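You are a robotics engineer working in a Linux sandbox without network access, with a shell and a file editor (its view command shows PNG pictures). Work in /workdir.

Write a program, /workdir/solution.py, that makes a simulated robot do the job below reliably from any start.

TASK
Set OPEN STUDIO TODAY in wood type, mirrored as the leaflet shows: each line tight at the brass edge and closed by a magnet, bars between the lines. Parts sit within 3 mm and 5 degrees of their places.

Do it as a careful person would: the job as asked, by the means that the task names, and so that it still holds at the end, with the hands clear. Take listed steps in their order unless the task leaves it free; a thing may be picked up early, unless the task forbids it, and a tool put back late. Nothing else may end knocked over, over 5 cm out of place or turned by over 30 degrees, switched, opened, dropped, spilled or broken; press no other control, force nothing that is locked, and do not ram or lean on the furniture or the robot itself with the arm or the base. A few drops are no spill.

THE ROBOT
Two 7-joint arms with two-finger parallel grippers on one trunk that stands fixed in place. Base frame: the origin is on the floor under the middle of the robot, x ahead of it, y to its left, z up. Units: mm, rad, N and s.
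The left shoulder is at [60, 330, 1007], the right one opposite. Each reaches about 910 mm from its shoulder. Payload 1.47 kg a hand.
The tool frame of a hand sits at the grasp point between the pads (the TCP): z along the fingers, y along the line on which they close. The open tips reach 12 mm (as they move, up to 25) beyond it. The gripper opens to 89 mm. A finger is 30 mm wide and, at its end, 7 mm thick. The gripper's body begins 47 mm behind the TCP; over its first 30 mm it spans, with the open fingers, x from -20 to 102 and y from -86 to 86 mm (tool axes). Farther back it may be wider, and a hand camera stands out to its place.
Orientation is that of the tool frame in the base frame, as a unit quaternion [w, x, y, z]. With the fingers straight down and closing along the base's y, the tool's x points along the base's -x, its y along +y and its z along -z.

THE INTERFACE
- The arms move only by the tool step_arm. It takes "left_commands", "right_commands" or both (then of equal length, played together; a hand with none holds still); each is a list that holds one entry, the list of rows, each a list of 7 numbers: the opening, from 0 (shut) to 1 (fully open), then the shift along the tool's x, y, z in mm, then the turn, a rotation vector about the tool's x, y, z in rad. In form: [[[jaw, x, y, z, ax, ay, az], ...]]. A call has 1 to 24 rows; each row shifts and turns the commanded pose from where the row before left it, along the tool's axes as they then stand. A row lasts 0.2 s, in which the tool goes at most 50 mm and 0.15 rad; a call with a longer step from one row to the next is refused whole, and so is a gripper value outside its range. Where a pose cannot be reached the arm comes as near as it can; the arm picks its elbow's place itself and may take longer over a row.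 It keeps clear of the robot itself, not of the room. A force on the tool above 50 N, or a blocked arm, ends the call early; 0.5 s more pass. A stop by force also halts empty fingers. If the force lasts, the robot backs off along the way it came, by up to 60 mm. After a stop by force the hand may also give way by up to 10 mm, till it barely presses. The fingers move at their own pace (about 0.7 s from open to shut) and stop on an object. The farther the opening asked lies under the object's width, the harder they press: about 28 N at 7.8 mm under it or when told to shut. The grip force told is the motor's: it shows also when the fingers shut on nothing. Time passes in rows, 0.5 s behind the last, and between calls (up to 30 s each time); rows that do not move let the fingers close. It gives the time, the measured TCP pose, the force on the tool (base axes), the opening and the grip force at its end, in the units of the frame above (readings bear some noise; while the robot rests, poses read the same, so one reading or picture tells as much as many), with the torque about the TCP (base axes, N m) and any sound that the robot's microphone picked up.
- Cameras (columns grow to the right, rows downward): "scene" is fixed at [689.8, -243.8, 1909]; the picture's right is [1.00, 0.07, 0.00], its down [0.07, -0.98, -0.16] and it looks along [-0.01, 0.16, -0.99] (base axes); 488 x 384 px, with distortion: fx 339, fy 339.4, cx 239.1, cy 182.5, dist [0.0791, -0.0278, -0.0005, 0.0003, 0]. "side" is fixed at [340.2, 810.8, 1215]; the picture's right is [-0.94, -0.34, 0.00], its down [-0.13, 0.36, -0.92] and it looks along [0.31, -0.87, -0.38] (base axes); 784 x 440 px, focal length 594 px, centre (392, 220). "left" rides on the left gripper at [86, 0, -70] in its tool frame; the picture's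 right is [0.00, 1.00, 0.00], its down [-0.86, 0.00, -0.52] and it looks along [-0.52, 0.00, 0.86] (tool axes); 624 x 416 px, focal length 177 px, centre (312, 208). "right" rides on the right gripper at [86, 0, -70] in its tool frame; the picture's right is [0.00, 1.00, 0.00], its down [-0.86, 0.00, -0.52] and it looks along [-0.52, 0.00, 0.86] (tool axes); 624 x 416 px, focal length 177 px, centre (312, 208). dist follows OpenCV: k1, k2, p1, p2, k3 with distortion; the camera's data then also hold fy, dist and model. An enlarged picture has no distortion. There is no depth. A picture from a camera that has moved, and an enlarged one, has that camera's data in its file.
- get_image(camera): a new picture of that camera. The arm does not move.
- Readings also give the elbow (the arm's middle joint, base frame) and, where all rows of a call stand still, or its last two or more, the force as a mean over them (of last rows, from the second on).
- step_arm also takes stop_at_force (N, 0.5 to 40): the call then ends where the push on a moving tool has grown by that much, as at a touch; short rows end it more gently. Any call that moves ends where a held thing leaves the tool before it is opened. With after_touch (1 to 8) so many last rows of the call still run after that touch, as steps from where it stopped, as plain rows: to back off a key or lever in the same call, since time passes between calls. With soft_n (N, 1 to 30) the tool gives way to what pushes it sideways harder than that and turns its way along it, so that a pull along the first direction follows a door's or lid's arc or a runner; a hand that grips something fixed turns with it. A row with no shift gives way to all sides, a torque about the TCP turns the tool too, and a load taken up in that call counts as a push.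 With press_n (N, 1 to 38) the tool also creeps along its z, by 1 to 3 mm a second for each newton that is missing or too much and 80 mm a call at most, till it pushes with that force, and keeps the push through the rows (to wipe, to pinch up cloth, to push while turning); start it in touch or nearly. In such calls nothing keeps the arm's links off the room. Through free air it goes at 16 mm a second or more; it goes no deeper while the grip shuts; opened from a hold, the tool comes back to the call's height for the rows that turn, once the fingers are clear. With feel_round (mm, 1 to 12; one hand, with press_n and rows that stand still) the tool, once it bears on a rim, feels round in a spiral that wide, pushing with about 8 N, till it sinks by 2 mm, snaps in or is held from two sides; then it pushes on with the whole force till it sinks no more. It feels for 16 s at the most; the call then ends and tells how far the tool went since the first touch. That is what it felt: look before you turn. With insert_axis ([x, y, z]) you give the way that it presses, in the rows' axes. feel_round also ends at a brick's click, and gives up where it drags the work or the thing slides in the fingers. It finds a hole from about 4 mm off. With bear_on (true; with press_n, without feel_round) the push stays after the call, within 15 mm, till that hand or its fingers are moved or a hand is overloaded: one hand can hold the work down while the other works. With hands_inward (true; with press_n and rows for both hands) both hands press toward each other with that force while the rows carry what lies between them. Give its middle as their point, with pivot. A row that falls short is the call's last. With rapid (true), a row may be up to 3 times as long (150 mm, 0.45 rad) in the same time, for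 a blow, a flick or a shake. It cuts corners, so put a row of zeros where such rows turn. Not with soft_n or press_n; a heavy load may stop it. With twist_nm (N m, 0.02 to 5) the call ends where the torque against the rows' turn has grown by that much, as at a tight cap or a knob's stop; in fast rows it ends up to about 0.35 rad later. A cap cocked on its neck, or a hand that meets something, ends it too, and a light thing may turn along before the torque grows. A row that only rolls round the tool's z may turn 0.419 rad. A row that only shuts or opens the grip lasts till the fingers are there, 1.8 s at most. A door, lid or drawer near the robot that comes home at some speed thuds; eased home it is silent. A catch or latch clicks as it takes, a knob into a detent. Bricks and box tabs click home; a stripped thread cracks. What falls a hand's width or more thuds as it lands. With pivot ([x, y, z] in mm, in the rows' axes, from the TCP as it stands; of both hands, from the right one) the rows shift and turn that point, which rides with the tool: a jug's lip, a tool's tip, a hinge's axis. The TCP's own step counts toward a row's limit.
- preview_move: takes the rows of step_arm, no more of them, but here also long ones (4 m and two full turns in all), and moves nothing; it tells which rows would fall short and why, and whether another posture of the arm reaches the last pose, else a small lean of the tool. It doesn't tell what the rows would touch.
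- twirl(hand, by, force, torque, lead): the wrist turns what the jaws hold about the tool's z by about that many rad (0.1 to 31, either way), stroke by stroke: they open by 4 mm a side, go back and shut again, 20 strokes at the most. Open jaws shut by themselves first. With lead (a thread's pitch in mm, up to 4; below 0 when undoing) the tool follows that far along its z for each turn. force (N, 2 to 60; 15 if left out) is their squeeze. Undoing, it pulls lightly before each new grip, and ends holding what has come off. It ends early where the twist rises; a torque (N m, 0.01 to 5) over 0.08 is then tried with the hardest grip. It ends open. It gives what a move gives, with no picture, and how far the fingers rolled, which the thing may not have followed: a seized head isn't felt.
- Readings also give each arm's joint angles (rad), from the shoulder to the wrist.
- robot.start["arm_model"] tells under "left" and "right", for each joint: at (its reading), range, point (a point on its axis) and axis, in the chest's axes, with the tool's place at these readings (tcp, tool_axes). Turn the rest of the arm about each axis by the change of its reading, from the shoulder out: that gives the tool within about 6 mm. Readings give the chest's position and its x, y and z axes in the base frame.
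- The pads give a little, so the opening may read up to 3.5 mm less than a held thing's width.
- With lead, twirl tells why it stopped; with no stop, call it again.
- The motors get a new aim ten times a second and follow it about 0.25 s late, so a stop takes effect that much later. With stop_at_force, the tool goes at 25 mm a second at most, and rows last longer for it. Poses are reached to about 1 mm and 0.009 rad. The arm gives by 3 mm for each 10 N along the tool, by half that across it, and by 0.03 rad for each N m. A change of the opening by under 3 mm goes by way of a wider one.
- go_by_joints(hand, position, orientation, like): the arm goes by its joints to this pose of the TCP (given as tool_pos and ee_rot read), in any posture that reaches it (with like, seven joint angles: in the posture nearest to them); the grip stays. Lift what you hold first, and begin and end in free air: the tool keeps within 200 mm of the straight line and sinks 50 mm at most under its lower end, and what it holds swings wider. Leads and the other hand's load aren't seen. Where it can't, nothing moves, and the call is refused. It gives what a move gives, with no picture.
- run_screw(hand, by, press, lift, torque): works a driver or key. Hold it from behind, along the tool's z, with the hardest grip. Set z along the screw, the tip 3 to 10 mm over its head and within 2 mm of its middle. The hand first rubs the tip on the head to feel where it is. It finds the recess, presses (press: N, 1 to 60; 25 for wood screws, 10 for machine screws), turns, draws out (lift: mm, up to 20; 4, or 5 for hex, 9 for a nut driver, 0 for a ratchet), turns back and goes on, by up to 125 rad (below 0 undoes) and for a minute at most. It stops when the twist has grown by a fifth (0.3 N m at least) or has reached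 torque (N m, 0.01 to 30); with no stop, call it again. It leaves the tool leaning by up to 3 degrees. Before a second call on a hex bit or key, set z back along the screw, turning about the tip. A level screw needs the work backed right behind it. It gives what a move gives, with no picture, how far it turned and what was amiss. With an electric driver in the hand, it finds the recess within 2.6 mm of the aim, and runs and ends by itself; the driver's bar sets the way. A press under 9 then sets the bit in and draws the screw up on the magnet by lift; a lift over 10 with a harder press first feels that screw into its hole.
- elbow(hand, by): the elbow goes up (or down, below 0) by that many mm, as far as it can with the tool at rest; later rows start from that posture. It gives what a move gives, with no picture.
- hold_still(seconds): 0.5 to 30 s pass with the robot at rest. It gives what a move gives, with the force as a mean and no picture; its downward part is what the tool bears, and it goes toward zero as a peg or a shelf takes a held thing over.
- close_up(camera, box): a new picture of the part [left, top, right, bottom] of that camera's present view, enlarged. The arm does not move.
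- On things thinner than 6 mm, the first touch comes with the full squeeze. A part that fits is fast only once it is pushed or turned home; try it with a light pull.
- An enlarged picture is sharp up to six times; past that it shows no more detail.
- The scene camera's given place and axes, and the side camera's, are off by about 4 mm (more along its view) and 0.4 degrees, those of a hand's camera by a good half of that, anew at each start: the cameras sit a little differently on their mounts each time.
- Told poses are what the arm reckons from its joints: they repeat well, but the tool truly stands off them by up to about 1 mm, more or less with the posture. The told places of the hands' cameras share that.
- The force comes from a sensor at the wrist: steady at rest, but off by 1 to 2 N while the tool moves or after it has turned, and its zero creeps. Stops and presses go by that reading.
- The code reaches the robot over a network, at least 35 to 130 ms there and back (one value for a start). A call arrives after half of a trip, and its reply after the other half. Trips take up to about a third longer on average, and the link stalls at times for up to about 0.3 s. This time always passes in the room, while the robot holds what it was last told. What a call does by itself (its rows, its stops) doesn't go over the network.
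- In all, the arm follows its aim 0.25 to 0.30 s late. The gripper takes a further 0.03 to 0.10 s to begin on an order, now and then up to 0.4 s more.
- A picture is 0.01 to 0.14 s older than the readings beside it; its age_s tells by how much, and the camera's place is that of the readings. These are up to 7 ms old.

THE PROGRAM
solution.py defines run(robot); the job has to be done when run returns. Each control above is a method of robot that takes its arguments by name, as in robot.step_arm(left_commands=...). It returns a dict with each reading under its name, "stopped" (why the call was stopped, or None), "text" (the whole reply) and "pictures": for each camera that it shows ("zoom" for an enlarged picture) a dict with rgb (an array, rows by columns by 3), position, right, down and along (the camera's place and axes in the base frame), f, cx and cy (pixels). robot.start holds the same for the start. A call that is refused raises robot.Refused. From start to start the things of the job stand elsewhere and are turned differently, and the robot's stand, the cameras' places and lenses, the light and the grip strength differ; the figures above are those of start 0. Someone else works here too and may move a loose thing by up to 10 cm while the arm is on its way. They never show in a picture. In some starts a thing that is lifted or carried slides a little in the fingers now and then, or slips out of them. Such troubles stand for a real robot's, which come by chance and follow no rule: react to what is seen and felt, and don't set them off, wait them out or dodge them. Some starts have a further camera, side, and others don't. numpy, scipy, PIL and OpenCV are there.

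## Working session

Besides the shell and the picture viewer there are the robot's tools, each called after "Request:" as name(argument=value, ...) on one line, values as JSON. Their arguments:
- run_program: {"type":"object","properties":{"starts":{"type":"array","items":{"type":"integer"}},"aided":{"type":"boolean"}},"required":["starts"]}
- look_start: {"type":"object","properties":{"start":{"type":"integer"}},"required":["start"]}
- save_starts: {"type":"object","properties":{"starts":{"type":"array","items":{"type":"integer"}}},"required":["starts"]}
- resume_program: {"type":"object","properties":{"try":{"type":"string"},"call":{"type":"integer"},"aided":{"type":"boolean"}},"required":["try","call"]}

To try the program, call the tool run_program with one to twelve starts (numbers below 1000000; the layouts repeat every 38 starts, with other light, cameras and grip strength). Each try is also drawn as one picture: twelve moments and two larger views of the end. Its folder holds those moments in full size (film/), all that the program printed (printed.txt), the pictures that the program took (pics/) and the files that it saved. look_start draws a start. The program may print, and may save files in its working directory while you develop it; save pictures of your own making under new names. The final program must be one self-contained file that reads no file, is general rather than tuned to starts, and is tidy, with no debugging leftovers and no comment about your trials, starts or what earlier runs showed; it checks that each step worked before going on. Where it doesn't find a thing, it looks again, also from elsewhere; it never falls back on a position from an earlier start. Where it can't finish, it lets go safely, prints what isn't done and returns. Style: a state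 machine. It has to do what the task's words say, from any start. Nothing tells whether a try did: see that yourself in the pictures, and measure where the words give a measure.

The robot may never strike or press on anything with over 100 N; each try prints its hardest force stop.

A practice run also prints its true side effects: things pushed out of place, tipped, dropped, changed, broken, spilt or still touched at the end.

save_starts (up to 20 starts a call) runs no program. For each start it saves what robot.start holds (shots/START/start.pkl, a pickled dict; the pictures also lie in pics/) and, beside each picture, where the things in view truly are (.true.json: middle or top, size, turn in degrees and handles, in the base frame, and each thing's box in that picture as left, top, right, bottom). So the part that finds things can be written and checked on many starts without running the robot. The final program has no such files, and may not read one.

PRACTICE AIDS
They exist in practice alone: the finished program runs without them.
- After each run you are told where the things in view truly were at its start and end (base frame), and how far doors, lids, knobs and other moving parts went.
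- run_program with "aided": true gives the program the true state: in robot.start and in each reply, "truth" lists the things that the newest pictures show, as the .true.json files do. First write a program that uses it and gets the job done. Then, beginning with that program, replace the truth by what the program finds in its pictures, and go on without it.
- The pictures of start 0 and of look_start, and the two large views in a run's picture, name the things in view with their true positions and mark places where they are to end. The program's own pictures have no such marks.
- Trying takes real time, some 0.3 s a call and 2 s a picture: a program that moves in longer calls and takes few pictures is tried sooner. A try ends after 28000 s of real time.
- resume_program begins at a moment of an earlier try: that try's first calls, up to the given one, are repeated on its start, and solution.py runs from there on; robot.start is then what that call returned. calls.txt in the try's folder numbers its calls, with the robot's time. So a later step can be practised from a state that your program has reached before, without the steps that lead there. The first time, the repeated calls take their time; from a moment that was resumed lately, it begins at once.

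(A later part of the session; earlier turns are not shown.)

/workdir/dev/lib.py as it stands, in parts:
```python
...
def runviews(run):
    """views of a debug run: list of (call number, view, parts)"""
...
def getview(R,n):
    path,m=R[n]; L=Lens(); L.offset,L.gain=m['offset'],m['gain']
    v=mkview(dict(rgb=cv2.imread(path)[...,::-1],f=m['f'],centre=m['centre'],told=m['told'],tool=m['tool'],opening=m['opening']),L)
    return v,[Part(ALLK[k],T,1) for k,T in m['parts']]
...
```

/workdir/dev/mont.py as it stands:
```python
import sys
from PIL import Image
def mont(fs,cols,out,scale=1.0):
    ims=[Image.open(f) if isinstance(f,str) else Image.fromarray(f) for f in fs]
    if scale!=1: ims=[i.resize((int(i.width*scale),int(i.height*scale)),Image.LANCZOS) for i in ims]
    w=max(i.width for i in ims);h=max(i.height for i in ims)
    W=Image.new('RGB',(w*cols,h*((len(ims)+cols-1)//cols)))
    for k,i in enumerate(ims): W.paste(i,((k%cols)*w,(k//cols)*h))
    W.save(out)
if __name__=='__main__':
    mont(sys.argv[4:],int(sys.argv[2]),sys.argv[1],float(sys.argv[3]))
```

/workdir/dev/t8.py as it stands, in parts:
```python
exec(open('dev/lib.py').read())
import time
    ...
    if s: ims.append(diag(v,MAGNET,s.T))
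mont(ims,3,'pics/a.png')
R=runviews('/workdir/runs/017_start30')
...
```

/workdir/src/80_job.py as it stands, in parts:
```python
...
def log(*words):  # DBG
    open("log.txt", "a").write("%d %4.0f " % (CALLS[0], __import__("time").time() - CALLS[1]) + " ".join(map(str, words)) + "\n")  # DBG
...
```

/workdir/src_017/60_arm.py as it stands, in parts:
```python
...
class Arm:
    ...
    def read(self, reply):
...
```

Request:
run_program(starts=[20,35,2,28,12,29,33,7,9,16])

```text
start 20: the program ran to its end; ended at 1701 s after 1007 calls; force stops 0; side effects: none; picture: runs/018_start20/film.png
truly, at the start (base frame, mm): spacing bar middle [577.0, -302.0, 764.0], turned 0.0 degrees; spacing bar middle [577.0, -8.0, 764.0], turned 0.0 degrees; letter o block middle [656.0, 224.0, 766.0], turned -151.0 degrees; letter p block middle [747.0, -194.0, 762.0], turned 57.0 degrees; letter e block middle [532.0, 40.0, 770.0], turned 10.0 degrees; letter n block middle [602.0, -607.0, 762.0], turned -56.0 degrees; red block magnet middle [649.0, 166.0, 769.0], turned -90.0 degrees; letter s block middle [494.0, -536.0, 761.0], turned -89.0 degrees; letter t block middle [649.0, 48.0, 770.0], turned -90.0 degrees; letter u block middle [754.0, -257.0, 762.0], turned -30.0 degrees; letter d block middle [586.0, 233.0, 762.0], turned 34.0 degrees; letter i block middle [467.0, -386.0, 770.0], turned -5.0 degrees; letter o block middle [505.0, 107.0, 770.0], turned -90.0 degrees; red block magnet middle [649.0, -476.0, 769.0], turned -90.0 degrees; letter t block middle [490.0, 224.0, 766.0], turned 149.0 degrees; letter o block middle [731.0, -368.0, 762.0], turned 17.0 degrees
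truly, at the end (base frame, mm): spacing bar middle [607.0, -155.0, 768.0], turned 90.0 degrees; spacing bar middle [548.0, -155.0, 768.0], turned 90.0 degrees; letter o block middle [518.0, -213.0, 774.0], turned 90.0 degrees; letter p block middle [636.0, -210.0, 774.0], turned -90.0 degrees; letter e block middle [636.0, -189.0, 774.0], turned -90.0 degrees; letter n block middle [636.0, -165.0, 774.0], turned 90.0 degrees; red block magnet middle [649.0, 166.0, 769.0], turned -90.0 degrees; letter s block middle [578.0, -237.0, 774.0], turned -90.0 degrees; letter t block middle [577.0, -215.0, 774.0], turned -90.0 degrees; letter u block middle [578.0, -191.0, 774.0], turned -90.0 degrees; letter d block middle [577.0, 4.0, 770.0], turned 90.0 degrees; letter i block middle [577.0, -146.0, 774.0], turned -90.0 degrees; letter o block middle [577.0, -127.0, 774.0], turned 90.0 degrees; red block magnet middle [637.0, -139.0, 773.0], turned 90.0 degrees; letter t block middle [518.0, -237.0, 774.0], turned -90.0 degrees; letter o block middle [636.0, -235.0, 774.0], turned -90.0 degrees
Trying again for the E of OPEN: the part left the fingers.
Trying again for the T of STUDIO: the part is not where it was.
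Trying again for the A of TODAY: the part left the fingers.
Not set: the T of TODAY, the O of TODAY, the D of TODAY, the A of TODAY, the Y of TODAY, the magnet of TODAY.

start 35: the program ran to its end; ended at 1539 s after 1012 calls; force stops 0; side effects: none; picture: runs/018_start35/film.png
truly, at the start (base frame, mm): spacing bar middle [627.0, -202.0, 764.0], turned 0.0 degrees; spacing bar middle [627.0, 92.0, 764.0], turned 0.0 degrees; letter o block middle [698.0, 227.0, 770.0], turned -52.0 degrees; letter p block middle [545.0, -440.0, 762.0], turned -117.0 degrees; letter e block middle [701.0, 368.0, 762.0], turned -139.0 degrees; letter n block middle [782.0, -105.0, 762.0], turned 145.0 degrees; red block magnet middle [700.0, 315.0, 767.0], turned -163.0 degrees; letter s block middle [604.0, -449.0, 762.0], turned -161.0 degrees; letter t block middle [659.0, 169.0, 770.0], turned 93.0 degrees; letter u block middle [731.0, -440.0, 762.0], turned -44.0 degrees; letter d block middle [644.0, 272.0, 770.0], turned -179.0 degrees; letter i block middle [655.0, -292.0, 770.0], turned 101.0 degrees; letter o block middle [569.0, 375.0, 762.0], turned -27.0 degrees; red block magnet middle [699.0, -376.0, 769.0], turned -90.0 degrees; letter t block middle [515.0, 331.0, 762.0], turned -170.0 degrees; letter o block middle [807.0, -217.0, 762.0], turned -121.0 degrees
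truly, at the end (base frame, mm): spacing bar middle [657.0, -56.0, 768.0], turned 90.0 degrees; spacing bar middle [598.0, -56.0, 768.0], turned 90.0 degrees; letter o block middle [627.0, -27.0, 774.0], turned 90.0 degrees; letter p block middle [686.0, -111.0, 774.0], turned -90.0 degrees; letter e block middle [686.0, -89.0, 774.0], turned -90.0 degrees; letter n block middle [686.0, -65.0, 774.0], turned -90.0 degrees; red block magnet middle [700.0, 315.0, 766.0], turned -164.0 degrees; letter s block middle [627.0, -137.0, 774.0], turned 90.0 degrees; letter t block middle [627.0, -116.0, 774.0], turned -90.0 degrees; letter u block middle [627.0, -92.0, 774.0], turned -90.0 degrees; letter d block middle [569.0, -88.0, 774.0], turned -90.0 degrees; letter i block middle [627.0, -47.0, 774.0], turned -90.0 degrees; letter o block middle [568.0, -114.0, 774.0], turned 90.0 degrees; red block magnet middle [627.0, -2.0, 773.0], turned -90.0 degrees; letter t block middle [568.0, -137.0, 774.0], turned -90.0 degrees; letter o block middle [686.0, -135.0, 774.0], turned 90.0 degrees
Trying again for a bar: the part left the fingers.
Trying again for the magnet of OPEN: the part left the fingers.
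Trying again for the S of STUDIO: the part left the fingers.
Trying again for the T of STUDIO: the part left the fingers.
Trying again for the O of STUDIO: the part left the fingers.
Trying again for the Y of TODAY: the part left the fingers.
Not set: the Y of TODAY, the magnet of TODAY.

start 2: the program ran to its end; ended at 1505 s after 1049 calls; force stops 0; side effects: none; picture: runs/018_start2/film.png
truly, at the start (base frame, mm): spacing bar middle [627.0, -202.0, 764.0], turned 0.0 degrees; spacing bar middle [627.0, 92.0, 764.0], turned 0.0 degrees; letter o block middle [627.0, 207.0, 770.0], turned -90.0 degrees; letter p block middle [786.0, -106.0, 762.0], turned 142.0 degrees; letter e block middle [550.0, 197.0, 770.0], turned -179.0 degrees; letter n block middle [783.0, -254.0, 762.0], turned 81.0 degrees; red block magnet middle [699.0, 266.0, 769.0], turned -90.0 degrees; letter s block middle [784.0, -366.0, 762.0], turned 138.0 degrees; letter t block middle [674.0, 387.0, 762.0], turned 48.0 degrees; letter u block middle [617.0, -493.0, 762.0], turned 113.0 degrees; letter d block middle [555.0, 266.0, 770.0], turned -90.0 degrees; letter i block middle [721.0, -443.0, 762.0], turned -74.0 degrees; letter o block middle [576.0, 337.0, 762.0], turned -115.0 degrees; red block magnet middle [713.0, -390.0, 769.0], turned -137.0 degrees; letter t block middle [615.0, 130.0, 770.0], turned 92.0 degrees; letter o block middle [561.0, -285.0, 770.0], turned 45.0 degrees
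truly, at the end (base frame, mm): spacing bar middle [657.0, -54.0, 768.0], turned 90.0 degrees; spacing bar middle [598.0, -55.0, 768.0], turned 90.0 degrees; letter o block middle [568.0, -114.0, 774.0], turned 90.0 degrees; letter p block middle [686.0, -110.0, 774.0], turned -90.0 degrees; letter e block middle [686.0, -89.0, 774.0], turned -90.0 degrees; letter n block middle [686.0, -65.0, 774.0], turned -90.0 degrees; red block magnet middle [569.0, -11.0, 773.0], turned 90.0 degrees; letter s block middle [628.0, -137.0, 774.0], turned 90.0 degrees; letter t block middle [569.0, -138.0, 774.0], turned -90.0 degrees; letter u block middle [627.0, -92.0, 774.0], turned -90.0 degrees; letter d block middle [627.0, -66.0, 774.0], turned -90.0 degrees; letter i block middle [628.0, -47.0, 774.0], turned 90.0 degrees; letter o block middle [627.0, -27.0, 774.0], turned 90.0 degrees; red block magnet middle [686.0, -39.0, 773.0], turned -90.0 degrees; letter t block middle [627.0, -115.0, 774.0], turned -90.0 degrees; letter o block middle [686.0, -135.0, 774.0], turned -90.0 degrees
Trying again for the magnet of OPEN: the part left the fingers.
Trying again for the T of STUDIO: the part left the fingers.
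Trying again for the O of STUDIO: the part left the fingers.
Trying again for the magnet of STUDIO: the part left the fingers.
Trying again for the Y of TODAY: the part left the fingers.
All three lines are set and closed.

start 28: the program ran to its end; ended at 239 s after 182 calls; force stops 0; side effects: none; picture: runs/018_start28/film.png
truly, at the start (base frame, mm): spacing bar middle [527.0, -152.0, 764.0], turned 0.0 degrees; spacing bar middle [527.0, 142.0, 764.0], turned 0.0 degrees; letter o block middle [520.0, 274.0, 770.0], turned 169.0 degrees; letter p block middle [678.0, -341.0, 762.0], turned 74.0 degrees; letter e block middle [481.0, 395.0, 762.0], turned -119.0 degrees; letter n block middle [434.0, -373.0, 768.0], turned 165.0 degrees; red block magnet middle [609.0, 388.0, 761.0], turned 87.0 degrees; letter s block middle [683.0, -161.0, 762.0], turned 2.0 degrees; letter t block middle [684.0, -84.0, 762.0], turned -15.0 degrees; letter u block middle [587.0, -268.0, 770.0], turned 36.0 degrees; letter d block middle [540.0, 188.0, 770.0], turned 123.0 degrees; letter i block middle [616.0, -401.0, 762.0], turned -54.0 degrees; letter o block middle [576.0, 293.0, 770.0], turned -125.0 degrees; red block magnet middle [599.0, -326.0, 769.0], turned -90.0 degrees; letter t block middle [710.0, -24.0, 762.0], turned 102.0 degrees; letter o block middle [699.0, -219.0, 762.0], turned 9.0 degrees
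truly, at the end (base frame, mm): spacing bar middle [556.0, -4.0, 768.0], turned 90.0 degrees; spacing bar middle [520.0, 112.0, 764.0], turned -1.0 degrees; letter o block middle [520.0, 274.0, 770.0], turned 169.0 degrees; letter p block middle [678.0, -341.0, 762.0], turned 74.0 degrees; letter e block middle [481.0, 395.0, 762.0], turned -119.0 degrees; letter n block middle [434.0, -374.0, 768.0], turned 165.0 degrees; red block magnet middle [609.0, 388.0, 761.0], turned 87.0 degrees; letter s block middle [683.0, -161.0, 762.0], turned 2.0 degrees; letter t block middle [684.0, -84.0, 762.0], turned -15.0 degrees; letter u block middle [587.0, -268.0, 770.0], turned 36.0 degrees; letter d block middle [453.0, 233.0, 770.0], turned 106.0 degrees; letter i block middle [616.0, -401.0, 762.0], turned -54.0 degrees; letter o block middle [576.0, 293.0, 770.0], turned -125.0 degrees; red block magnet middle [599.0, -326.0, 769.0], turned -90.0 degrees; letter t block middle [710.0, -24.0, 762.0], turned 102.0 degrees; letter o block middle [699.0, -219.0, 762.0], turned 9.0 degrees
Trying again for a bar: the part left the fingers.
Trying again for a bar: the part left the fingers.
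Not set: a bar, the O of OPEN, the P of OPEN, the E of OPEN, the N of OPEN, the magnet of OPEN, the S of STUDIO, the T of STUDIO, the U of STUDIO, the D of STUDIO, the I of STUDIO, the O of STUDIO, the magnet of STUDIO, the T of TODAY, the O of TODAY, the D of TODAY, the A of TODAY, the Y of TODAY, the magnet of TODAY.

start 12: the program ran to its end; ended at 1148 s after 779 calls; force stops 0; side effects: none; picture: runs/018_start12/film.png
truly, at the start (base frame, mm): spacing bar middle [627.0, -102.0, 764.0], turned 0.0 degrees; spacing bar middle [627.0, 192.0, 764.0], turned 0.0 degrees; letter o block middle [594.0, 437.0, 762.0], turned -174.0 degrees; letter p block middle [637.0, -394.0, 762.0], turned 141.0 degrees; letter e block middle [525.0, 278.0, 770.0], turned 88.0 degrees; letter n block middle [598.0, -225.0, 770.0], turned 165.0 degrees; red block magnet middle [702.0, 383.0, 769.0], turned -178.0 degrees; letter s block middle [549.0, -365.0, 762.0], turned -84.0 degrees; letter t block middle [620.0, 336.0, 770.0], turned 105.0 degrees; letter u block middle [696.0, -348.0, 762.0], turned -23.0 degrees; letter d block middle [629.0, 284.0, 770.0], turned 150.0 degrees; letter i block middle [710.0, -175.0, 770.0], turned -173.0 degrees; letter o block middle [523.0, 419.0, 766.0], turned 81.0 degrees; red block magnet middle [699.0, -276.0, 769.0], turned -90.0 degrees; letter t block middle [656.0, 466.0, 762.0], turned 17.0 degrees; letter o block middle [802.0, 15.0, 762.0], turned -95.0 degrees
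truly, at the end (base frame, mm): spacing bar middle [656.0, 44.0, 768.0], turned 90.0 degrees; spacing bar middle [597.0, 45.0, 768.0], turned 90.0 degrees; letter o block middle [686.0, -35.0, 774.0], turned 90.0 degrees; letter p block middle [686.0, -10.0, 774.0], turned -90.0 degrees; letter e block middle [686.0, 11.0, 774.0], turned -90.0 degrees; letter n block middle [686.0, 35.0, 774.0], turned 90.0 degrees; red block magnet middle [687.0, 61.0, 773.0], turned 90.0 degrees; letter s block middle [627.0, -37.0, 774.0], turned 90.0 degrees; letter t block middle [568.0, -36.0, 774.0], turned -90.0 degrees; letter u block middle [626.0, 9.0, 774.0], turned -90.0 degrees; letter d block middle [629.0, 284.0, 770.0], turned 150.0 degrees; letter i block middle [626.0, 54.0, 774.0], turned -90.0 degrees; letter o block middle [627.0, 73.0, 774.0], turned -90.0 degrees; red block magnet middle [627.0, 98.0, 773.0], turned 90.0 degrees; letter t block middle [626.0, -15.0, 774.0], turned -90.0 degrees; letter o block middle [802.0, 15.0, 762.0], turned -95.0 degrees
Trying again for the E of OPEN: the part left the fingers.
Trying again for the U of STUDIO: the part left the fingers.
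Trying again for the I of STUDIO: the part left the fingers.
Not set: the O of TODAY, the D of TODAY, the A of TODAY, the Y of TODAY, the magnet of TODAY.

start 29: the program ran to its end; ended at 1623 s after 1232 calls; force stops 0; side effects: none; picture: runs/018_start29/film.png
truly, at the start (base frame, mm): spacing bar middle [677.0, -252.0, 764.0], turned 0.0 degrees; spacing bar middle [677.0, 42.0, 764.0], turned 0.0 degrees; letter o block middle [731.0, 318.0, 762.0], turned -72.0 degrees; letter p block middle [841.0, -231.0, 762.0], turned -105.0 degrees; letter e block middle [579.0, 291.0, 762.0], turned -175.0 degrees; letter n block middle [848.0, -292.0, 762.0], turned 48.0 degrees; red block magnet middle [765.0, 221.0, 769.0], turned -98.0 degrees; letter s block middle [793.0, -501.0, 762.0], turned 98.0 degrees; letter t block middle [674.0, 286.0, 762.0], turned -6.0 degrees; letter u block middle [609.0, -537.0, 762.0], turned 164.0 degrees; letter d block middle [582.0, 99.0, 770.0], turned 77.0 degrees; letter i block middle [701.0, -368.0, 770.0], turned 116.0 degrees; letter o block middle [593.0, 218.0, 770.0], turned 131.0 degrees; red block magnet middle [738.0, -435.0, 769.0], turned 29.0 degrees; letter t block middle [850.0, -116.0, 762.0], turned -87.0 degrees; letter o block middle [583.0, -478.0, 766.0], turned -179.0 degrees
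truly, at the end (base frame, mm): spacing bar middle [708.0, -106.0, 768.0], turned 90.0 degrees; spacing bar middle [648.0, -106.0, 768.0], turned 90.0 degrees; letter o block middle [625.0, 59.0, 770.0], turned -93.0 degrees; letter p block middle [737.0, -161.0, 774.0], turned -90.0 degrees; letter e block middle [737.0, -139.0, 774.0], turned -90.0 degrees; letter n block middle [737.0, -115.0, 774.0], turned 90.0 degrees; red block magnet middle [765.0, 221.0, 769.0], turned -98.0 degrees; letter s block middle [677.0, -187.0, 774.0], turned 90.0 degrees; letter t block middle [678.0, -166.0, 774.0], turned -90.0 degrees; letter u block middle [678.0, -142.0, 774.0], turned -90.0 degrees; letter d block middle [678.0, -116.0, 774.0], turned -90.0 degrees; letter i block middle [678.0, -97.0, 774.0], turned -90.0 degrees; letter o block middle [678.0, -76.0, 774.0], turned -90.0 degrees; red block magnet middle [737.0, -89.0, 773.0], turned 90.0 degrees; letter t block middle [850.0, -116.0, 762.0], turned -87.0 degrees; letter o block middle [737.0, -185.0, 774.0], turned 90.0 degrees
Trying again for a bar: the part left the fingers.
Trying again for the magnet of STUDIO: the part left the fingers.
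Not set: the O of STUDIO, the magnet of STUDIO, the T of TODAY, the O of TODAY, the D of TODAY, the A of TODAY, the Y of TODAY, the magnet of TODAY.

start 33: the program ran to its end; ended at 1332 s after 950 calls; force stops 0; side effects: none; picture: runs/018_start33/film.png
truly, at the start (base frame, mm): spacing bar middle [677.0, -302.0, 764.0], turned 0.0 degrees; spacing bar middle [677.0, -8.0, 764.0], turned 0.0 degrees; letter o block middle [677.0, 107.0, 770.0], turned -90.0 degrees; letter p block middle [572.0, -529.0, 766.0], turned 180.0 degrees; letter e block middle [578.0, 90.0, 770.0], turned -102.0 degrees; letter n block middle [806.0, -432.0, 766.0], turned 84.0 degrees; red block magnet middle [749.0, 166.0, 769.0], turned -90.0 degrees; letter s block middle [751.0, -406.0, 770.0], turned 162.0 degrees; letter t block middle [672.0, 59.0, 770.0], turned -31.0 degrees; letter u block middle [605.0, -358.0, 770.0], turned -90.0 degrees; letter d block middle [607.0, 249.0, 762.0], turned 20.0 degrees; letter i block middle [666.0, -412.0, 770.0], turned -125.0 degrees; letter o block middle [723.0, 277.0, 762.0], turned -24.0 degrees; red block magnet middle [749.0, -476.0, 769.0], turned -90.0 degrees; letter t block middle [849.0, -160.0, 762.0], turned -113.0 degrees; letter o block middle [720.0, -585.0, 762.0], turned -130.0 degrees
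truly, at the end (base frame, mm): spacing bar middle [707.0, -155.0, 768.0], turned 90.0 degrees; spacing bar middle [648.0, -155.0, 768.0], turned 90.0 degrees; letter o block middle [677.0, -127.0, 774.0], turned -90.0 degrees; letter p block middle [736.0, -210.0, 774.0], turned -90.0 degrees; letter e block middle [736.0, -189.0, 774.0], turned -90.0 degrees; letter n block middle [736.0, -165.0, 774.0], turned -90.0 degrees; red block magnet middle [749.0, 166.0, 769.0], turned -90.0 degrees; letter s block middle [677.0, -237.0, 774.0], turned 90.0 degrees; letter t block middle [677.0, -216.0, 774.0], turned -90.0 degrees; letter u block middle [677.0, -192.0, 774.0], turned -90.0 degrees; letter d block middle [658.0, -29.0, 770.0], turned 87.0 degrees; letter i block middle [677.0, -147.0, 774.0], turned 90.0 degrees; letter o block middle [723.0, 277.0, 762.0], turned -24.0 degrees; red block magnet middle [677.0, -102.0, 773.0], turned 90.0 degrees; letter t block middle [849.0, -160.0, 762.0], turned -113.0 degrees; letter o block middle [736.0, -235.0, 774.0], turned 90.0 degrees
Trying again for the P of OPEN: the part left the fingers.
Trying again for the P of OPEN: the part is not where it was.
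Trying again for the E of OPEN: the part left the fingers.
Trying again for the magnet of OPEN: the part left the fingers.
Trying again for the magnet of OPEN: the part left the fingers.
Trying again for the U of STUDIO: the part left the fingers.
Trying again for the D of STUDIO: the part left the fingers.
Trying again for the I of STUDIO: the part left the fingers.
Trying again for the magnet of STUDIO: the part left the fingers.
Not set: the T of TODAY, the O of TODAY, the D of TODAY, the A of TODAY, the Y of TODAY, the magnet of TODAY.

start 7: the program ran to its end; ended at 1301 s after 873 calls; force stops 0; side effects: none; picture: runs/018_start7/film.png
truly, at the start (base frame, mm): spacing bar middle [677.0, -202.0, 764.0], turned 0.0 degrees; spacing bar middle [677.0, 92.0, 764.0], turned 0.0 degrees; letter o block middle [655.0, 342.0, 762.0], turned 98.0 degrees; letter p block middle [660.0, -323.0, 770.0], turned 12.0 degrees; letter e block middle [605.0, 148.0, 770.0], turned -90.0 degrees; letter n block middle [708.0, -509.0, 762.0], turned -151.0 degrees; red block magnet middle [749.0, 266.0, 769.0], turned -90.0 degrees; letter s block middle [850.0, -147.0, 762.0], turned -26.0 degrees; letter t block middle [707.0, 135.0, 770.0], turned -15.0 degrees; letter u block middle [703.0, -448.0, 762.0], turned 86.0 degrees; letter d block middle [582.0, 229.0, 770.0], turned -65.0 degrees; letter i block middle [664.0, -259.0, 770.0], turned -51.0 degrees; letter o block middle [659.0, 250.0, 770.0], turned -101.0 degrees; red block magnet middle [749.0, -376.0, 769.0], turned -90.0 degrees; letter t block middle [661.0, 159.0, 770.0], turned -162.0 degrees; letter o block middle [713.0, -318.0, 770.0], turned -150.0 degrees
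truly, at the end (base frame, mm): spacing bar middle [706.0, -55.0, 768.0], turned 90.0 degrees; spacing bar middle [647.0, -57.0, 768.0], turned -90.0 degrees; letter o block middle [619.0, -114.0, 774.0], turned -90.0 degrees; letter p block middle [736.0, -110.0, 774.0], turned -90.0 degrees; letter e block middle [735.0, -89.0, 774.0], turned -90.0 degrees; letter n block middle [735.0, -65.0, 774.0], turned -90.0 degrees; red block magnet middle [676.0, -2.0, 773.0], turned -90.0 degrees; letter s block middle [677.0, -137.0, 774.0], turned -90.0 degrees; letter t block middle [618.0, -138.0, 774.0], turned -90.0 degrees; letter u block middle [677.0, -91.0, 774.0], turned -90.0 degrees; letter d block middle [677.0, -65.0, 774.0], turned -90.0 degrees; letter i block middle [677.0, -46.0, 774.0], turned -90.0 degrees; letter o block middle [677.0, -27.0, 774.0], turned 90.0 degrees; red block magnet middle [617.0, -11.0, 773.0], turned -90.0 degrees; letter t block middle [677.0, -115.0, 774.0], turned -90.0 degrees; letter o block middle [736.0, -135.0, 774.0], turned -90.0 degrees
Trying again for the O of OPEN: the part left the fingers.
Trying again for the E of OPEN: the part left the fingers.
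Trying again for the magnet of OPEN: the part left the fingers.
Trying again for the T of STUDIO: the part left the fingers.
Trying again for the I of STUDIO: the part left the fingers.
Trying again for the D of TODAY: the part left the fingers.
Trying again for the Y of TODAY: the part left the fingers.
All three lines are set and closed.

start 9: the program ran to its end; ended at 1308 s after 895 calls; force stops 0; side effects: none; picture: runs/018_start9/film.png
truly, at the start (base frame, mm): spacing bar middle [677.0, -152.0, 764.0], turned 0.0 degrees; spacing bar middle [677.0, 142.0, 764.0], turned 0.0 degrees; letter o block middle [568.0, 393.0, 762.0], turned 173.0 degrees; letter p block middle [580.0, -260.0, 770.0], turned -110.0 degrees; letter e block middle [576.0, 220.0, 770.0], turned 37.0 degrees; letter n block middle [671.0, -253.0, 770.0], turned 115.0 degrees; red block magnet middle [761.0, 389.0, 761.0], turned 52.0 degrees; letter s block middle [716.0, -395.0, 762.0], turned 134.0 degrees; letter t block middle [643.0, 297.0, 770.0], turned 120.0 degrees; letter u block middle [806.0, -213.0, 766.0], turned -120.0 degrees; letter d block middle [734.0, 333.0, 770.0], turned -164.0 degrees; letter i block middle [848.0, -62.0, 762.0], turned 83.0 degrees; letter o block middle [666.0, 242.0, 770.0], turned 101.0 degrees; red block magnet middle [749.0, -326.0, 769.0], turned -90.0 degrees; letter t block middle [690.0, 192.0, 770.0], turned 167.0 degrees; letter o block middle [761.0, -461.0, 762.0], turned 165.0 degrees
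truly, at the end (base frame, mm): spacing bar middle [706.0, -5.0, 768.0], turned 90.0 degrees; spacing bar middle [648.0, -6.0, 768.0], turned 90.0 degrees; letter o block middle [618.0, -64.0, 774.0], turned -90.0 degrees; letter p block middle [736.0, -60.0, 774.0], turned -90.0 degrees; letter e block middle [736.0, -39.0, 774.0], turned -90.0 degrees; letter n block middle [735.0, -15.0, 774.0], turned -90.0 degrees; red block magnet middle [736.0, 11.0, 773.0], turned -90.0 degrees; letter s block middle [677.0, -87.0, 774.0], turned -90.0 degrees; letter t block middle [677.0, -65.0, 774.0], turned -90.0 degrees; letter u block middle [677.0, -41.0, 774.0], turned -90.0 degrees; letter d block middle [618.0, -39.0, 774.0], turned -90.0 degrees; letter i block middle [677.0, 4.0, 774.0], turned -90.0 degrees; letter o block middle [677.0, 23.0, 774.0], turned -90.0 degrees; red block magnet middle [618.0, 39.0, 773.0], turned 90.0 degrees; letter t block middle [618.0, -88.0, 774.0], turned -90.0 degrees; letter o block middle [736.0, -85.0, 774.0], turned -90.0 degrees
Trying again for a bar: the grip was not the part's width.
Trying again for the magnet of STUDIO: the part left the fingers.
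Trying again for the T of TODAY: the part left the fingers.
Trying again for the T of TODAY: the part left the fingers.
Trying again for the D of TODAY: the part left the fingers.
Trying again for the A of TODAY: the part left the fingers.
Trying again for the Y of TODAY: the part left the fingers.
All three lines are set and closed.

start 16: the program ran to its end; ended at 1556 s after 878 calls; force stops 0; side effects: none; picture: runs/018_start16/film.png
truly, at the start (base frame, mm): spacing bar middle [677.0, -152.0, 764.0], turned 0.0 degrees; spacing bar middle [677.0, 142.0, 764.0], turned 0.0 degrees; letter o block middle [700.0, 254.0, 770.0], turned -115.0 degrees; letter p block middle [859.0, -157.0, 762.0], turned -161.0 degrees; letter e block middle [584.0, 198.0, 770.0], turned 41.0 degrees; letter n block middle [633.0, -456.0, 762.0], turned 66.0 degrees; red block magnet middle [749.0, 316.0, 769.0], turned -90.0 degrees; letter s block middle [659.0, -206.0, 770.0], turned 157.0 degrees; letter t block middle [696.0, 327.0, 770.0], turned 149.0 degrees; letter u block middle [848.0, -278.0, 762.0], turned 12.0 degrees; letter d block middle [683.0, 191.0, 770.0], turned -63.0 degrees; letter i block middle [848.0, -72.0, 762.0], turned 81.0 degrees; letter o block middle [620.0, 299.0, 770.0], turned -141.0 degrees; red block magnet middle [749.0, -326.0, 769.0], turned -90.0 degrees; letter t block middle [747.0, 200.0, 770.0], turned -75.0 degrees; letter o block middle [845.0, -343.0, 762.0], turned -103.0 degrees
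truly, at the end (base frame, mm): spacing bar middle [706.0, -6.0, 768.0], turned 90.0 degrees; spacing bar middle [647.0, -5.0, 768.0], turned 90.0 degrees; letter o block middle [735.0, -85.0, 774.0], turned -90.0 degrees; letter p block middle [735.0, -60.0, 774.0], turned -90.0 degrees; letter e block middle [736.0, -37.0, 774.0], turned -91.0 degrees; letter n block middle [618.0, 153.0, 772.0], turned -116.0 degrees; red block magnet middle [749.0, 316.0, 769.0], turned -90.0 degrees; letter s block middle [677.0, -87.0, 774.0], turned 90.0 degrees; letter t block middle [660.0, 231.0, 770.0], turned 57.0 degrees; letter u block middle [848.0, -278.0, 762.0], turned 12.0 degrees; letter d block middle [684.0, 190.0, 770.0], turned -63.0 degrees; letter i block middle [848.0, -72.0, 762.0], turned 81.0 degrees; letter o block middle [620.0, 299.0, 770.0], turned -141.0 degrees; red block magnet middle [749.0, -326.0, 769.0], turned -90.0 degrees; letter t block middle [677.0, -63.0, 774.0], turned -90.0 degrees; letter o block middle [845.0, -343.0, 762.0], turned -103.0 degrees
Trying again for a bar: the part left the fingers.
Trying again for the E of OPEN: the part left the fingers.
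Trying again for the N of OPEN: the part left the fingers.
Trying again for the N of OPEN: the part is not where it was.
Trying again for the S of STUDIO: the part left the fingers.
Trying again for the T of STUDIO: the part left the fingers.
Not set: the N of OPEN, the magnet of OPEN, the U of STUDIO, the D of STUDIO, the I of STUDIO, the O of STUDIO, the magnet of STUDIO, the T of TODAY, the O of TODAY, the D of TODAY, the A of TODAY, the Y of TODAY, the magnet of TODAY.
```

```bash
cd /workdir; cat > dev/lg.sh <<'E'
#!/bin/bash
# lg.sh RUN from to
awk -v a=$2 -v b=$3 '$1>=a && $1<=b' /workdir/runs/$1/log.txt | grep -v "  above\|  anchor\|measured.*True\|  shut\|  lowered.*False\|  pushed" | cut -d' ' -f1,3- | sed 's/  */ /g' | cut -c1-${W:-130}
E
chmod +x dev/lg.sh; for r in 20 35 28 12 29 33 16; do echo == $r; grep -c . runs/018_start$r/log.txt; grep "no plan\|TEST DROP\|left the tool" runs/018_start$r/log.txt | cut -c1-70 | sed 's/  */ /g' | cut -d' ' -f1,3- | uniq -f1 -c | tr '\n' ';'; echo; done
```

```text
== 20
411
      1 176 TEST DROP E [14. 71. 52.];      1 916 TEST DROP A [-37. -69. 49.];
== 35
428
      1 87 TEST DROP bar [ 12. -85. 37.];      1 285 TEST DROP magnet [ 57. -66. 43.];      1 473 TEST DROP S [ -9. -226. 45.];      1 514 halt: stopped in row 8 (left hand): the held thing left the;      1 680 TEST DROP O [ 0. 32. 53.];      1 870 TEST DROP Y [-50. 80. 54.];
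== 28
70
      1 87 TEST DROP bar [ 22. -39. 37.];      1 130 TEST DROP bar [ -5. 118. 47.];      1 140 no plan for bar at (-0, 117);      3 149 no plan for bar at (-6, 118);
== 12
392
      1 243 TEST DROP E [39. -1. 52.];      1 508 TEST DROP U [ 25. -163. 45.];      1 580 TEST DROP I [ 49. -120. 53.];      4 726 no plan for O at (175, -29);
== 29
582
      1 91 TEST DROP bar [ 26. -15. 38.];      1 483 TEST DROP magnet [ 2. 10. 43.];      1 1180 no plan for T at (173, -11);      2 1193 no plan for T at (172, -11);      1 1214 no plan for T at (172, -10);
== 33
517
      1 153 halt: stopped in row 18 (right hand): the held thing left t;      1 212 TEST DROP E [ 55. -22. 53.];      1 292 TEST DROP magnet [ 33. -95. 43.];      1 357 halt: stopped in row 7 (right hand): the held thing left th;      1 467 TEST DROP U [ -39. -124. 52.];      1 526 TEST DROP D [-22. 122. 43.];      1 573 TEST DROP I [-17. -92. 52.];      1 693 TEST DROP magnet [ 9. 12. 43.];      1 902 no plan for T at (171, -4);      2 912 no plan for T at (172, -4);      1 932 no plan for T at (171, -4);
== 16
332
      1 100 TEST DROP bar [ 9. -101. 46.];      1 228 TEST DROP E [17. 34. 49.];      1 373 TEST DROP N [ 56. -11. 55.];      1 714 halt: stopped in row 14 (right hand): the held thing left t;      1 760 TEST DROP T [ 4. 59. 52.];
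```

```bash
cd /workdir && echo == 20; dev/lg.sh 018_start20 900 1010 | head -50; echo == 35; dev/lg.sh 018_start35 860 1020 | head -40; echo == 28;  dev/lg.sh 018_start28 110 190 | head -24
```

```text
== 20
903 the A of TODAY <- A at (63, -373) right cost 0.0 gap 7.0 to [-58. -2. 12.] lean 15
909 hover 1.0 [-1.4 0.1 1.5] 1.3 z 4.8
916 TEST DROP A [-37. -69. 49.]
916 None [-44. -45. 73.]
928 nothing wood [-56. -71. 6.]
929 nothing wood [-33. -54. 6.]
932 found T at (-59, -82) 0.82 z 11.1 yaw -90 [-0.02 -0.01 1. ]
944 nothing wood [-59. -82. 11.]
949 nothing wood [-33. -54. 6.]
959 nothing wood [-33. -54. 6.]
959 the T of TODAY <- D at (-58, -33) right cost 5.0 gap 2.5 to [ 0. 160. 8.] lean 0
962 hover 0.75 [ 0.3 0.5 -0. ] 0.4 z 11.5
962 found D at (-58, -32) 0.75 z 11.5 yaw -90 [0. 0. 1.]
971 down [ 0.7 -0.2 0. ] [0. 0. 0.3]
982 nothing wood [-58. -67. 6.]
985 nothing wood [-58. -67. 6.]
997 nothing wood [-58. -67. 6.]
== 35
863 hover 0.98 [ 1.4 0.2 -0. ] 0.2 z -0.5
870 TEST DROP Y [-50. 80. 54.]
870 None [-53. 62. 78.]
882 found T at (-60, 76) 0.97 z 7.4 yaw -56 [ 1. -0.05 0.07]
885 found T at (-59, 74) 1.0 z 6.3 yaw -92 [-0.02 0.01 -1. ]
895 nothing wood [-59. 74. 6.]
899 found E at (-60, 76) 0.78 z 10.0 yaw 102 [ 1. 0. -0.]
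903 found magnet at (74, 370) 1.0 z 5.2 yaw 16 [-0.08 -0.27 0.96]
914 survey: ['A', 'D', 'D', 'E', 'E', 'I', 'N', 'O', 'O', 'O', 'P', 'S', 'T', 'T', 'U', 'bar', 'bar', 'magnet', 'magnet', 'magnet'
917 found Y at (-58, 71) 0.99 z 16.2 yaw 59 [1. 0.04 0.07]
927 nothing wood [-58. 71. 16.]
931 found Y at (-58, 76) 0.9 z 13.8 yaw -128 [0.99 0.09 0.12]
937 found magnet at (74, 371) 1.0 z 1.9 yaw 16 [-0.06 -0.21 0.98]
941 found magnet at (-94, 710) 0.8 z -1.6 yaw 170 [ 0.21 0.18 -0.96]
941 nothing red [-80. 642. 6.]
942 nothing wood [ 10. 657. 6.]
951 nothing wood [ 278. -515. 6.]
951 survey: ['A', 'D', 'D', 'E', 'I', 'N', 'O', 'O', 'O', 'P', 'S', 'T', 'T', 'U', 'Y', 'bar', 'bar', 'magnet', 'magnet', 'magnet'
954 found E at (-59, 72) 1.0 z 12.4 yaw 88 [-0.05 -0.05 -1. ]
964 nothing wood [-59. 72. 12.]
968 found Y at (-58, 75) 0.9 z 14.1 yaw -128 [0.99 0.09 0.13]
974 found magnet at (74, 371) 1.0 z 4.8 yaw 16 [-0.09 -0.27 0.96]
975 nothing red [-85. 645. 6.]
979 found magnet at (-95, 710) 0.8 z -1.0 yaw -4 [-0. 0. -1.]
979 found magnet at (-97, 675) 0.77 z -1.0 yaw -4 [-0. -0. -1.]
979 nothing red [-84. 631. 6.]
980 nothing wood [ 20. 720. 6.]
989 nothing wood [ 271. -509. 6.]
990 nothing wood [ 253. -512. 6.]
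990 survey: ['A', 'D', 'D', 'E', 'I', 'N', 'O', 'O', 'O', 'P', 'S', 'T', 'T', 'U', 'Y', 'bar', 'bar', 'magnet', 'magnet', 'magnet'
993 found N at (-57, 71) 0.98 z 15.5 yaw -100 [-1. -0.01 0.08]
1003 nothing wood [-57. 71. 15.]
== 28
117 294 a bar <- bar at (-0, 147) left cost 6.6 gap 2.5 to [-29. 0. 6.] lean 20
123 312 hover 0.92 [-1.4 -0.2 -0.7] 0.6 z 1.3
130 328 TEST DROP bar [ -5. 118. 47.]
130 328 None [-14. 91. 78.]
139 344 found bar at (-0, 117) 0.74 z 10.4 yaw -91 [-0.28 -0.06 0.96]
140 346 found D at (-73, 238) 1.0 z 7.5 yaw 106 [0. 0. 1.]
140 347 no plan for bar at (-0, 117)
148 359 found bar at (-6, 118) 1.0 z -1.5 yaw -91 [-0.09 -0.05 0.99]
149 362 found D at (-101, 189) 0.99 z 7.5 yaw 80 [-0. -0. 1.]
149 362 no plan for bar at (-6, 118)
157 377 found bar at (-6, 118) 0.99 z -1.2 yaw -91 [-0.09 -0.05 1. ]
158 379 found D at (-101, 189) 1.0 z 7.5 yaw 80 [-0. -0. 1.]
158 380 no plan for bar at (-6, 118)
166 394 found bar at (-6, 118) 1.0 z -1.1 yaw -91 [-0.08 -0.05 1. ]
167 396 found D at (-101, 189) 0.99 z 7.5 yaw 80 [-0. -0. 1.]
167 397 no plan for bar at (-6, 118)
175 409 found bar at (-6, 118) 1.0 z -1.8 yaw -91 [-0.08 -0.06 0.99]
176 411 found D at (-101, 189) 0.99 z 7.5 yaw 80 [-0. -0. 1.]
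```

```bash
cd /workdir && echo == 16; dev/lg.sh 018_start16 360 880 | grep -v "hover 1.0\|hover 0.9\|found.* 1.0 z" | head -100
```

```text
== 16
373 TEST DROP N [ 56. -11. 55.]
373 None [59. -4. 80.]
383 nothing wood [58. 34. 6.]
397 found N at (58, 31) 0.89 z 16.7 yaw 7 [ 0.86 -0.01 -0.5 ]
397 the N of OPEN <- N at (58, 31) left cost 8.4 gap 7.0 to [-60. 160. 10.] lean 10
411 down [ 0.1 -0. -1.1] [ 0.3 -0.3 0.7]
420 the N of OPEN <- N at (-60, 160) left cost 1.0 gap 7.0 to [ 40. -160. 10.] lean 30
423 hover 0.36 [-0.1 -2.4 -0. ] 0.6 z 10.0
423 nothing wood [-60. 160. 10.]
423 None [-0.274, 0.878, 1.068, 1.71, -1.306, 1.41, -0.88]
433 found D at (5, 196) 0.99 z 7.5 yaw -63 [0. 0. 1.]
436 found N at (-60, 159) 0.99 z 10.0 yaw -50 [-1. 0. 0.]
446 nothing wood [-60. 159. 10.]
451 found T at (70, 205) 0.99 z 7.5 yaw -75 [ 0. -0. 1.]
453 found N at (-59, 158) 0.86 z 10.0 yaw 118 [-1. -0. -0.]
458 found Y at (80, 385) 0.99 z -0.5 yaw -126 [-0. 0. 1.]
461 found O at (-57, 304) 0.98 z 7.5 yaw 39 [ 0. -0. 1.]
470 found magnet at (72, -320) 0.94 z 7.0 yaw 90 [0. 0. 1.]
471 found magnet at (1, -320) 0.99 z 7.0 yaw 90 [ 0. -0. 1.]
477 survey: ['A', 'D', 'D', 'E', 'I', 'N', 'O', 'O', 'O', 'P', 'S', 'T', 'T', 'Y', 'bar', 'bar', 'magnet', 'magnet', 'magnet']
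482 found T at (-61, 161) 0.99 z 8.7 yaw -120 [-0.01 0.12 -0.99]
492 nothing wood [-61. 161. 9.]
497 found T at (70, 204) 0.99 z 7.5 yaw -75 [ 0. -0. 1.]
498 found D at (6, 195) 0.99 z 7.5 yaw -63 [0. 0. 1.]
499 found N at (-59, 157) 0.89 z 10.0 yaw 91 [-1. -0. -0.]
503 found magnet at (72, 321) 0.99 z 7.0 yaw 90 [-0. 0. 1.]
506 found O at (-57, 304) 0.98 z 7.5 yaw 39 [-0. -0. 1.]
510 found D at (-13, 393) 0.97 z -0.5 yaw -82 [-0. -0. 1.]
516 found magnet at (73, -320) 0.99 z 7.0 yaw 90 [0. 0. 1.]
518 found O at (169, -336) 0.99 z -0.5 yaw 78 [ 0. -0. 1.]
519 found U at (172, -272) 0.97 z -0.5 yaw 12 [-0. -0. 1.]
520 found A at (95, -393) 0.99 z -0.5 yaw -13 [ 0. -0. 1.]
524 survey: ['A', 'D', 'D', 'E', 'I', 'N', 'O', 'O', 'O', 'P', 'S', 'T', 'T', 'U', 'Y', 'bar', 'bar', 'magnet', 'magnet', 'magnet'
539 nothing wood [-62. 160. 7.]
543 found S at (-18, -201) 0.98 z 7.5 yaw 157 [ 0. -0. 1.]
544 found T at (70, 204) 0.99 z 7.5 yaw -75 [ 0. -0. 1.]
546 nothing wood [-61. 165. 6.]
547 found O at (-57, 302) 0.95 z 7.5 yaw 39 [-0. -0. 1.]
552 found Y at (80, 385) 0.97 z -0.5 yaw -126 [ 0. -0. 1.]
564 found magnet at (73, -320) 0.99 z 7.0 yaw 90 [-0. -0. 1.]
566 found A at (94, -394) 0.99 z -0.5 yaw -13 [ 0. -0. 1.]
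567 found I at (156, -327) 0.78 z -0.5 yaw 167 [ 0. 0. -1.]
571 found U at (176, -331) 0.99 z -9.0 yaw 77 [-0.01 -0. 1. ]
571 survey: ['A', 'D', 'D', 'E', 'I', 'N', 'O', 'O', 'P', 'S', 'T', 'T', 'U', 'Y', 'bar', 'bar', 'magnet', 'magnet', 'magnet']
586 nothing wood [-61. 161. 10.]
591 nothing wood [ 156. -327. -1.]
601 nothing wood [ 156. -327. -1.]
607 found U at (170, -271) 0.95 z -0.5 yaw 12 [-0. -0. 1.]
611 found O at (-56, 158) 0.8 z 15.4 yaw -30 [-1. -0.04 0. ]
614 nothing wood [ 5. 316. 6.]
626 nothing red [-85. 661. 6.]
627 found D at (-13, 393) 0.98 z -0.5 yaw -82 [-0. -0. 1.]
634 found A at (95, -393) 0.99 z -0.5 yaw -13 [0. 0. 1.]
637 survey: ['A', 'D', 'D', 'E', 'I', 'O', 'O', 'O', 'O', 'P', 'S', 'T', 'T', 'U', 'Y', 'bar', 'bar', 'magnet', 'magnet', 'magnet'
642 found A at (-60, 159) 0.99 z 10.5 yaw 106 [-1. -0. -0.]
652 nothing wood [-60. 159. 11.]
657 found magnet at (72, 319) 0.99 z 7.0 yaw 90 [0. 0. 1.]
658 found T at (19, 332) 0.98 z 5.9 yaw 149 [ 0.01 -0.01 1. ]
660 found Y at (80, 383) 0.91 z -0.5 yaw -126 [ 0. -0. 1.]
662 found D at (6, 195) 0.99 z 7.5 yaw -63 [0. 0. 1.]
662 found I at (-12, 383) 0.9 z -0.5 yaw 98 [ 0. -0. 1.]
663 found N at (-59, 157) 0.82 z 10.0 yaw -103 [ 1. 0. -0.]
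664 found O at (-57, 302) 0.95 z 7.5 yaw 39 [0. 0. 1.]
668 nothing red [-86. 643. 6.]
669 nothing wood [-13. 401. 6.]
673 found magnet at (-99, 710) 0.82 z -1.0 yaw -4 [ 0. -0. -1.]
673 nothing red [-89. 647. 6.]
674 found E at (-14, 398) 0.85 z -0.5 yaw 98 [ 0. -0. -1.]
680 found magnet at (73, -321) 0.97 z 7.0 yaw 90 [-0. -0. 1.]
681 found A at (95, -394) 0.97 z -0.5 yaw -13 [ 0. -0. 1.]
682 preview right hand would fall short: row 1 (row 1: joint 1 at its end (1 is at the shoulder); short by 24.0 mm and 0.035 rad; 
683 preview right hand would fall short: row 1 (row 1: joint 1 at its end (1 is at the shoulder); short by 41.0 mm and 0.017 rad; 
684 preview right hand would fall short: row 2 (row 2: joint 1 at its end (1 is at the shoulder); short by 29.0 mm and 0.105 rad; 
688 found O at (173, -336) 0.93 z -0.5 yaw 78 [0. 0. 1.]
688 survey: ['A', 'D', 'E', 'E', 'I', 'N', 'O', 'O', 'O', 'P', 'S', 'T', 'T', 'Y', 'bar', 'bar', 'magnet', 'magnet', 'magnet', 'ma
703 nothing wood [-62. 160. 4.]
703 the S of STUDIO <- S at (-18, -201) right cost 0.0 gap 7.0 to [ 0. -77. 12.] lean 0
714 halt: stopped in row 14 (right hand): the held thing left the tool; the commanded pose is now the measured one [ -2.2 -30.1 -4
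715 None [ -2. -101. 62.]
725 found S at (-10, -142) 0.98 z 7.5 yaw 35 [-0. 0. 1.]
725 the S of STUDIO <- S at (-10, -142) right cost 0.4 gap 7.0 to [ 0. -77. 12.] lean 10
737 in hand 0.79 [-0.28 1.06 -0.94] [ 0.75 0.4 -0.49]
748 the T of STUDIO <- T at (19, 332) left cost 1.1 gap 7.0 to [ 0. -55. 12.] lean 11
760 TEST DROP T [ 4. 59. 52.]
760 None [ 6. 42. 78.]
771 found D at (3, 48) 0.85 z 16.5 yaw 154 [-0.99 -0.1 0.08]
772 nothing wood [-61. 164. 6.]
785 nothing wood [-62. 160. 7.]
788 found T at (1, 49) 0.85 z 15.3 yaw -162 [-0.82 0.08 -0.57]
798 found T at (-1, 48) 0.82 z 13.3 yaw -156 [-0.8 -0. 0.6]
798 the T of STUDIO <- T at (-1, 48) left cost 8.6 gap 7.0 to [-60. 160. 6.] lean 3
809 down [-0. -0.6 30. ] [0. 0. 0.2]
819 the T of STUDIO <- T at (70, 204) left cost 2.0 gap 4.0 to [ 0. -56. 12.] lean 10
831 in hand 0.72 [-0.6 -3.12 -2.46] [-0.84 0.12 -0.02]
841 the U of STUDIO <- T at (-60, 160) left cost 1.0 gap 7.0 to [ 0. -160. 9.] lean 30
844 hover 0.02 [1.8 2.5 0.8] 9.1 z 7.3
857 nothing wood [-62. 160. 7.]
860 nothing wood [-14. 398. -0.]
870 nothing wood [-14. 398. -0.]
```

```bash
cd /workdir && cat > dev/v1.py <<'E'
exec(open('dev/lib.py').read())
R=runviews("/workdir/runs/"+sys.argv[1]); ims=[]
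ns=[]
for w in sys.argv[2].split(','):
    if '-' in w: a,b=map(int,w.split('-')); ns+=[n for n in R if a<=n<=b and ('zoom' in R[n][0] or os.environ.get('ALL'))]
    else: ns.append(min(R,key=lambda n:abs(n-int(w)+.1)))
for n in ns[:12]:
    v,parts=getview(R,n); im=v.rgb.astype(np.uint8).copy()
    cv2.putText(im,str(n),(5,30),0,1,(0,255,0),2)
    ims.append(cv2.resize(im,None,fx=float(os.environ.get('S',.7)),fy=float(os.environ.get('S',.7)),interpolation=cv2.INTER_AREA))
print(ns)
mont(ims,int(os.environ.get('C',4)),'pics/a.png')
E
python dev/v1.py 018_start16 420-446,478-492 && cp pics/a.png pics/b.png && python dev/v1.py 018_start20 920-959
```

```text
[423, 426, 427, 428, 432, 433, 436, 439, 443, 446, 482, 485, 489, 492]
[920, 921, 922, 923, 924, 928, 929, 932, 935, 939, 944, 949, 952, 956, 959]
```

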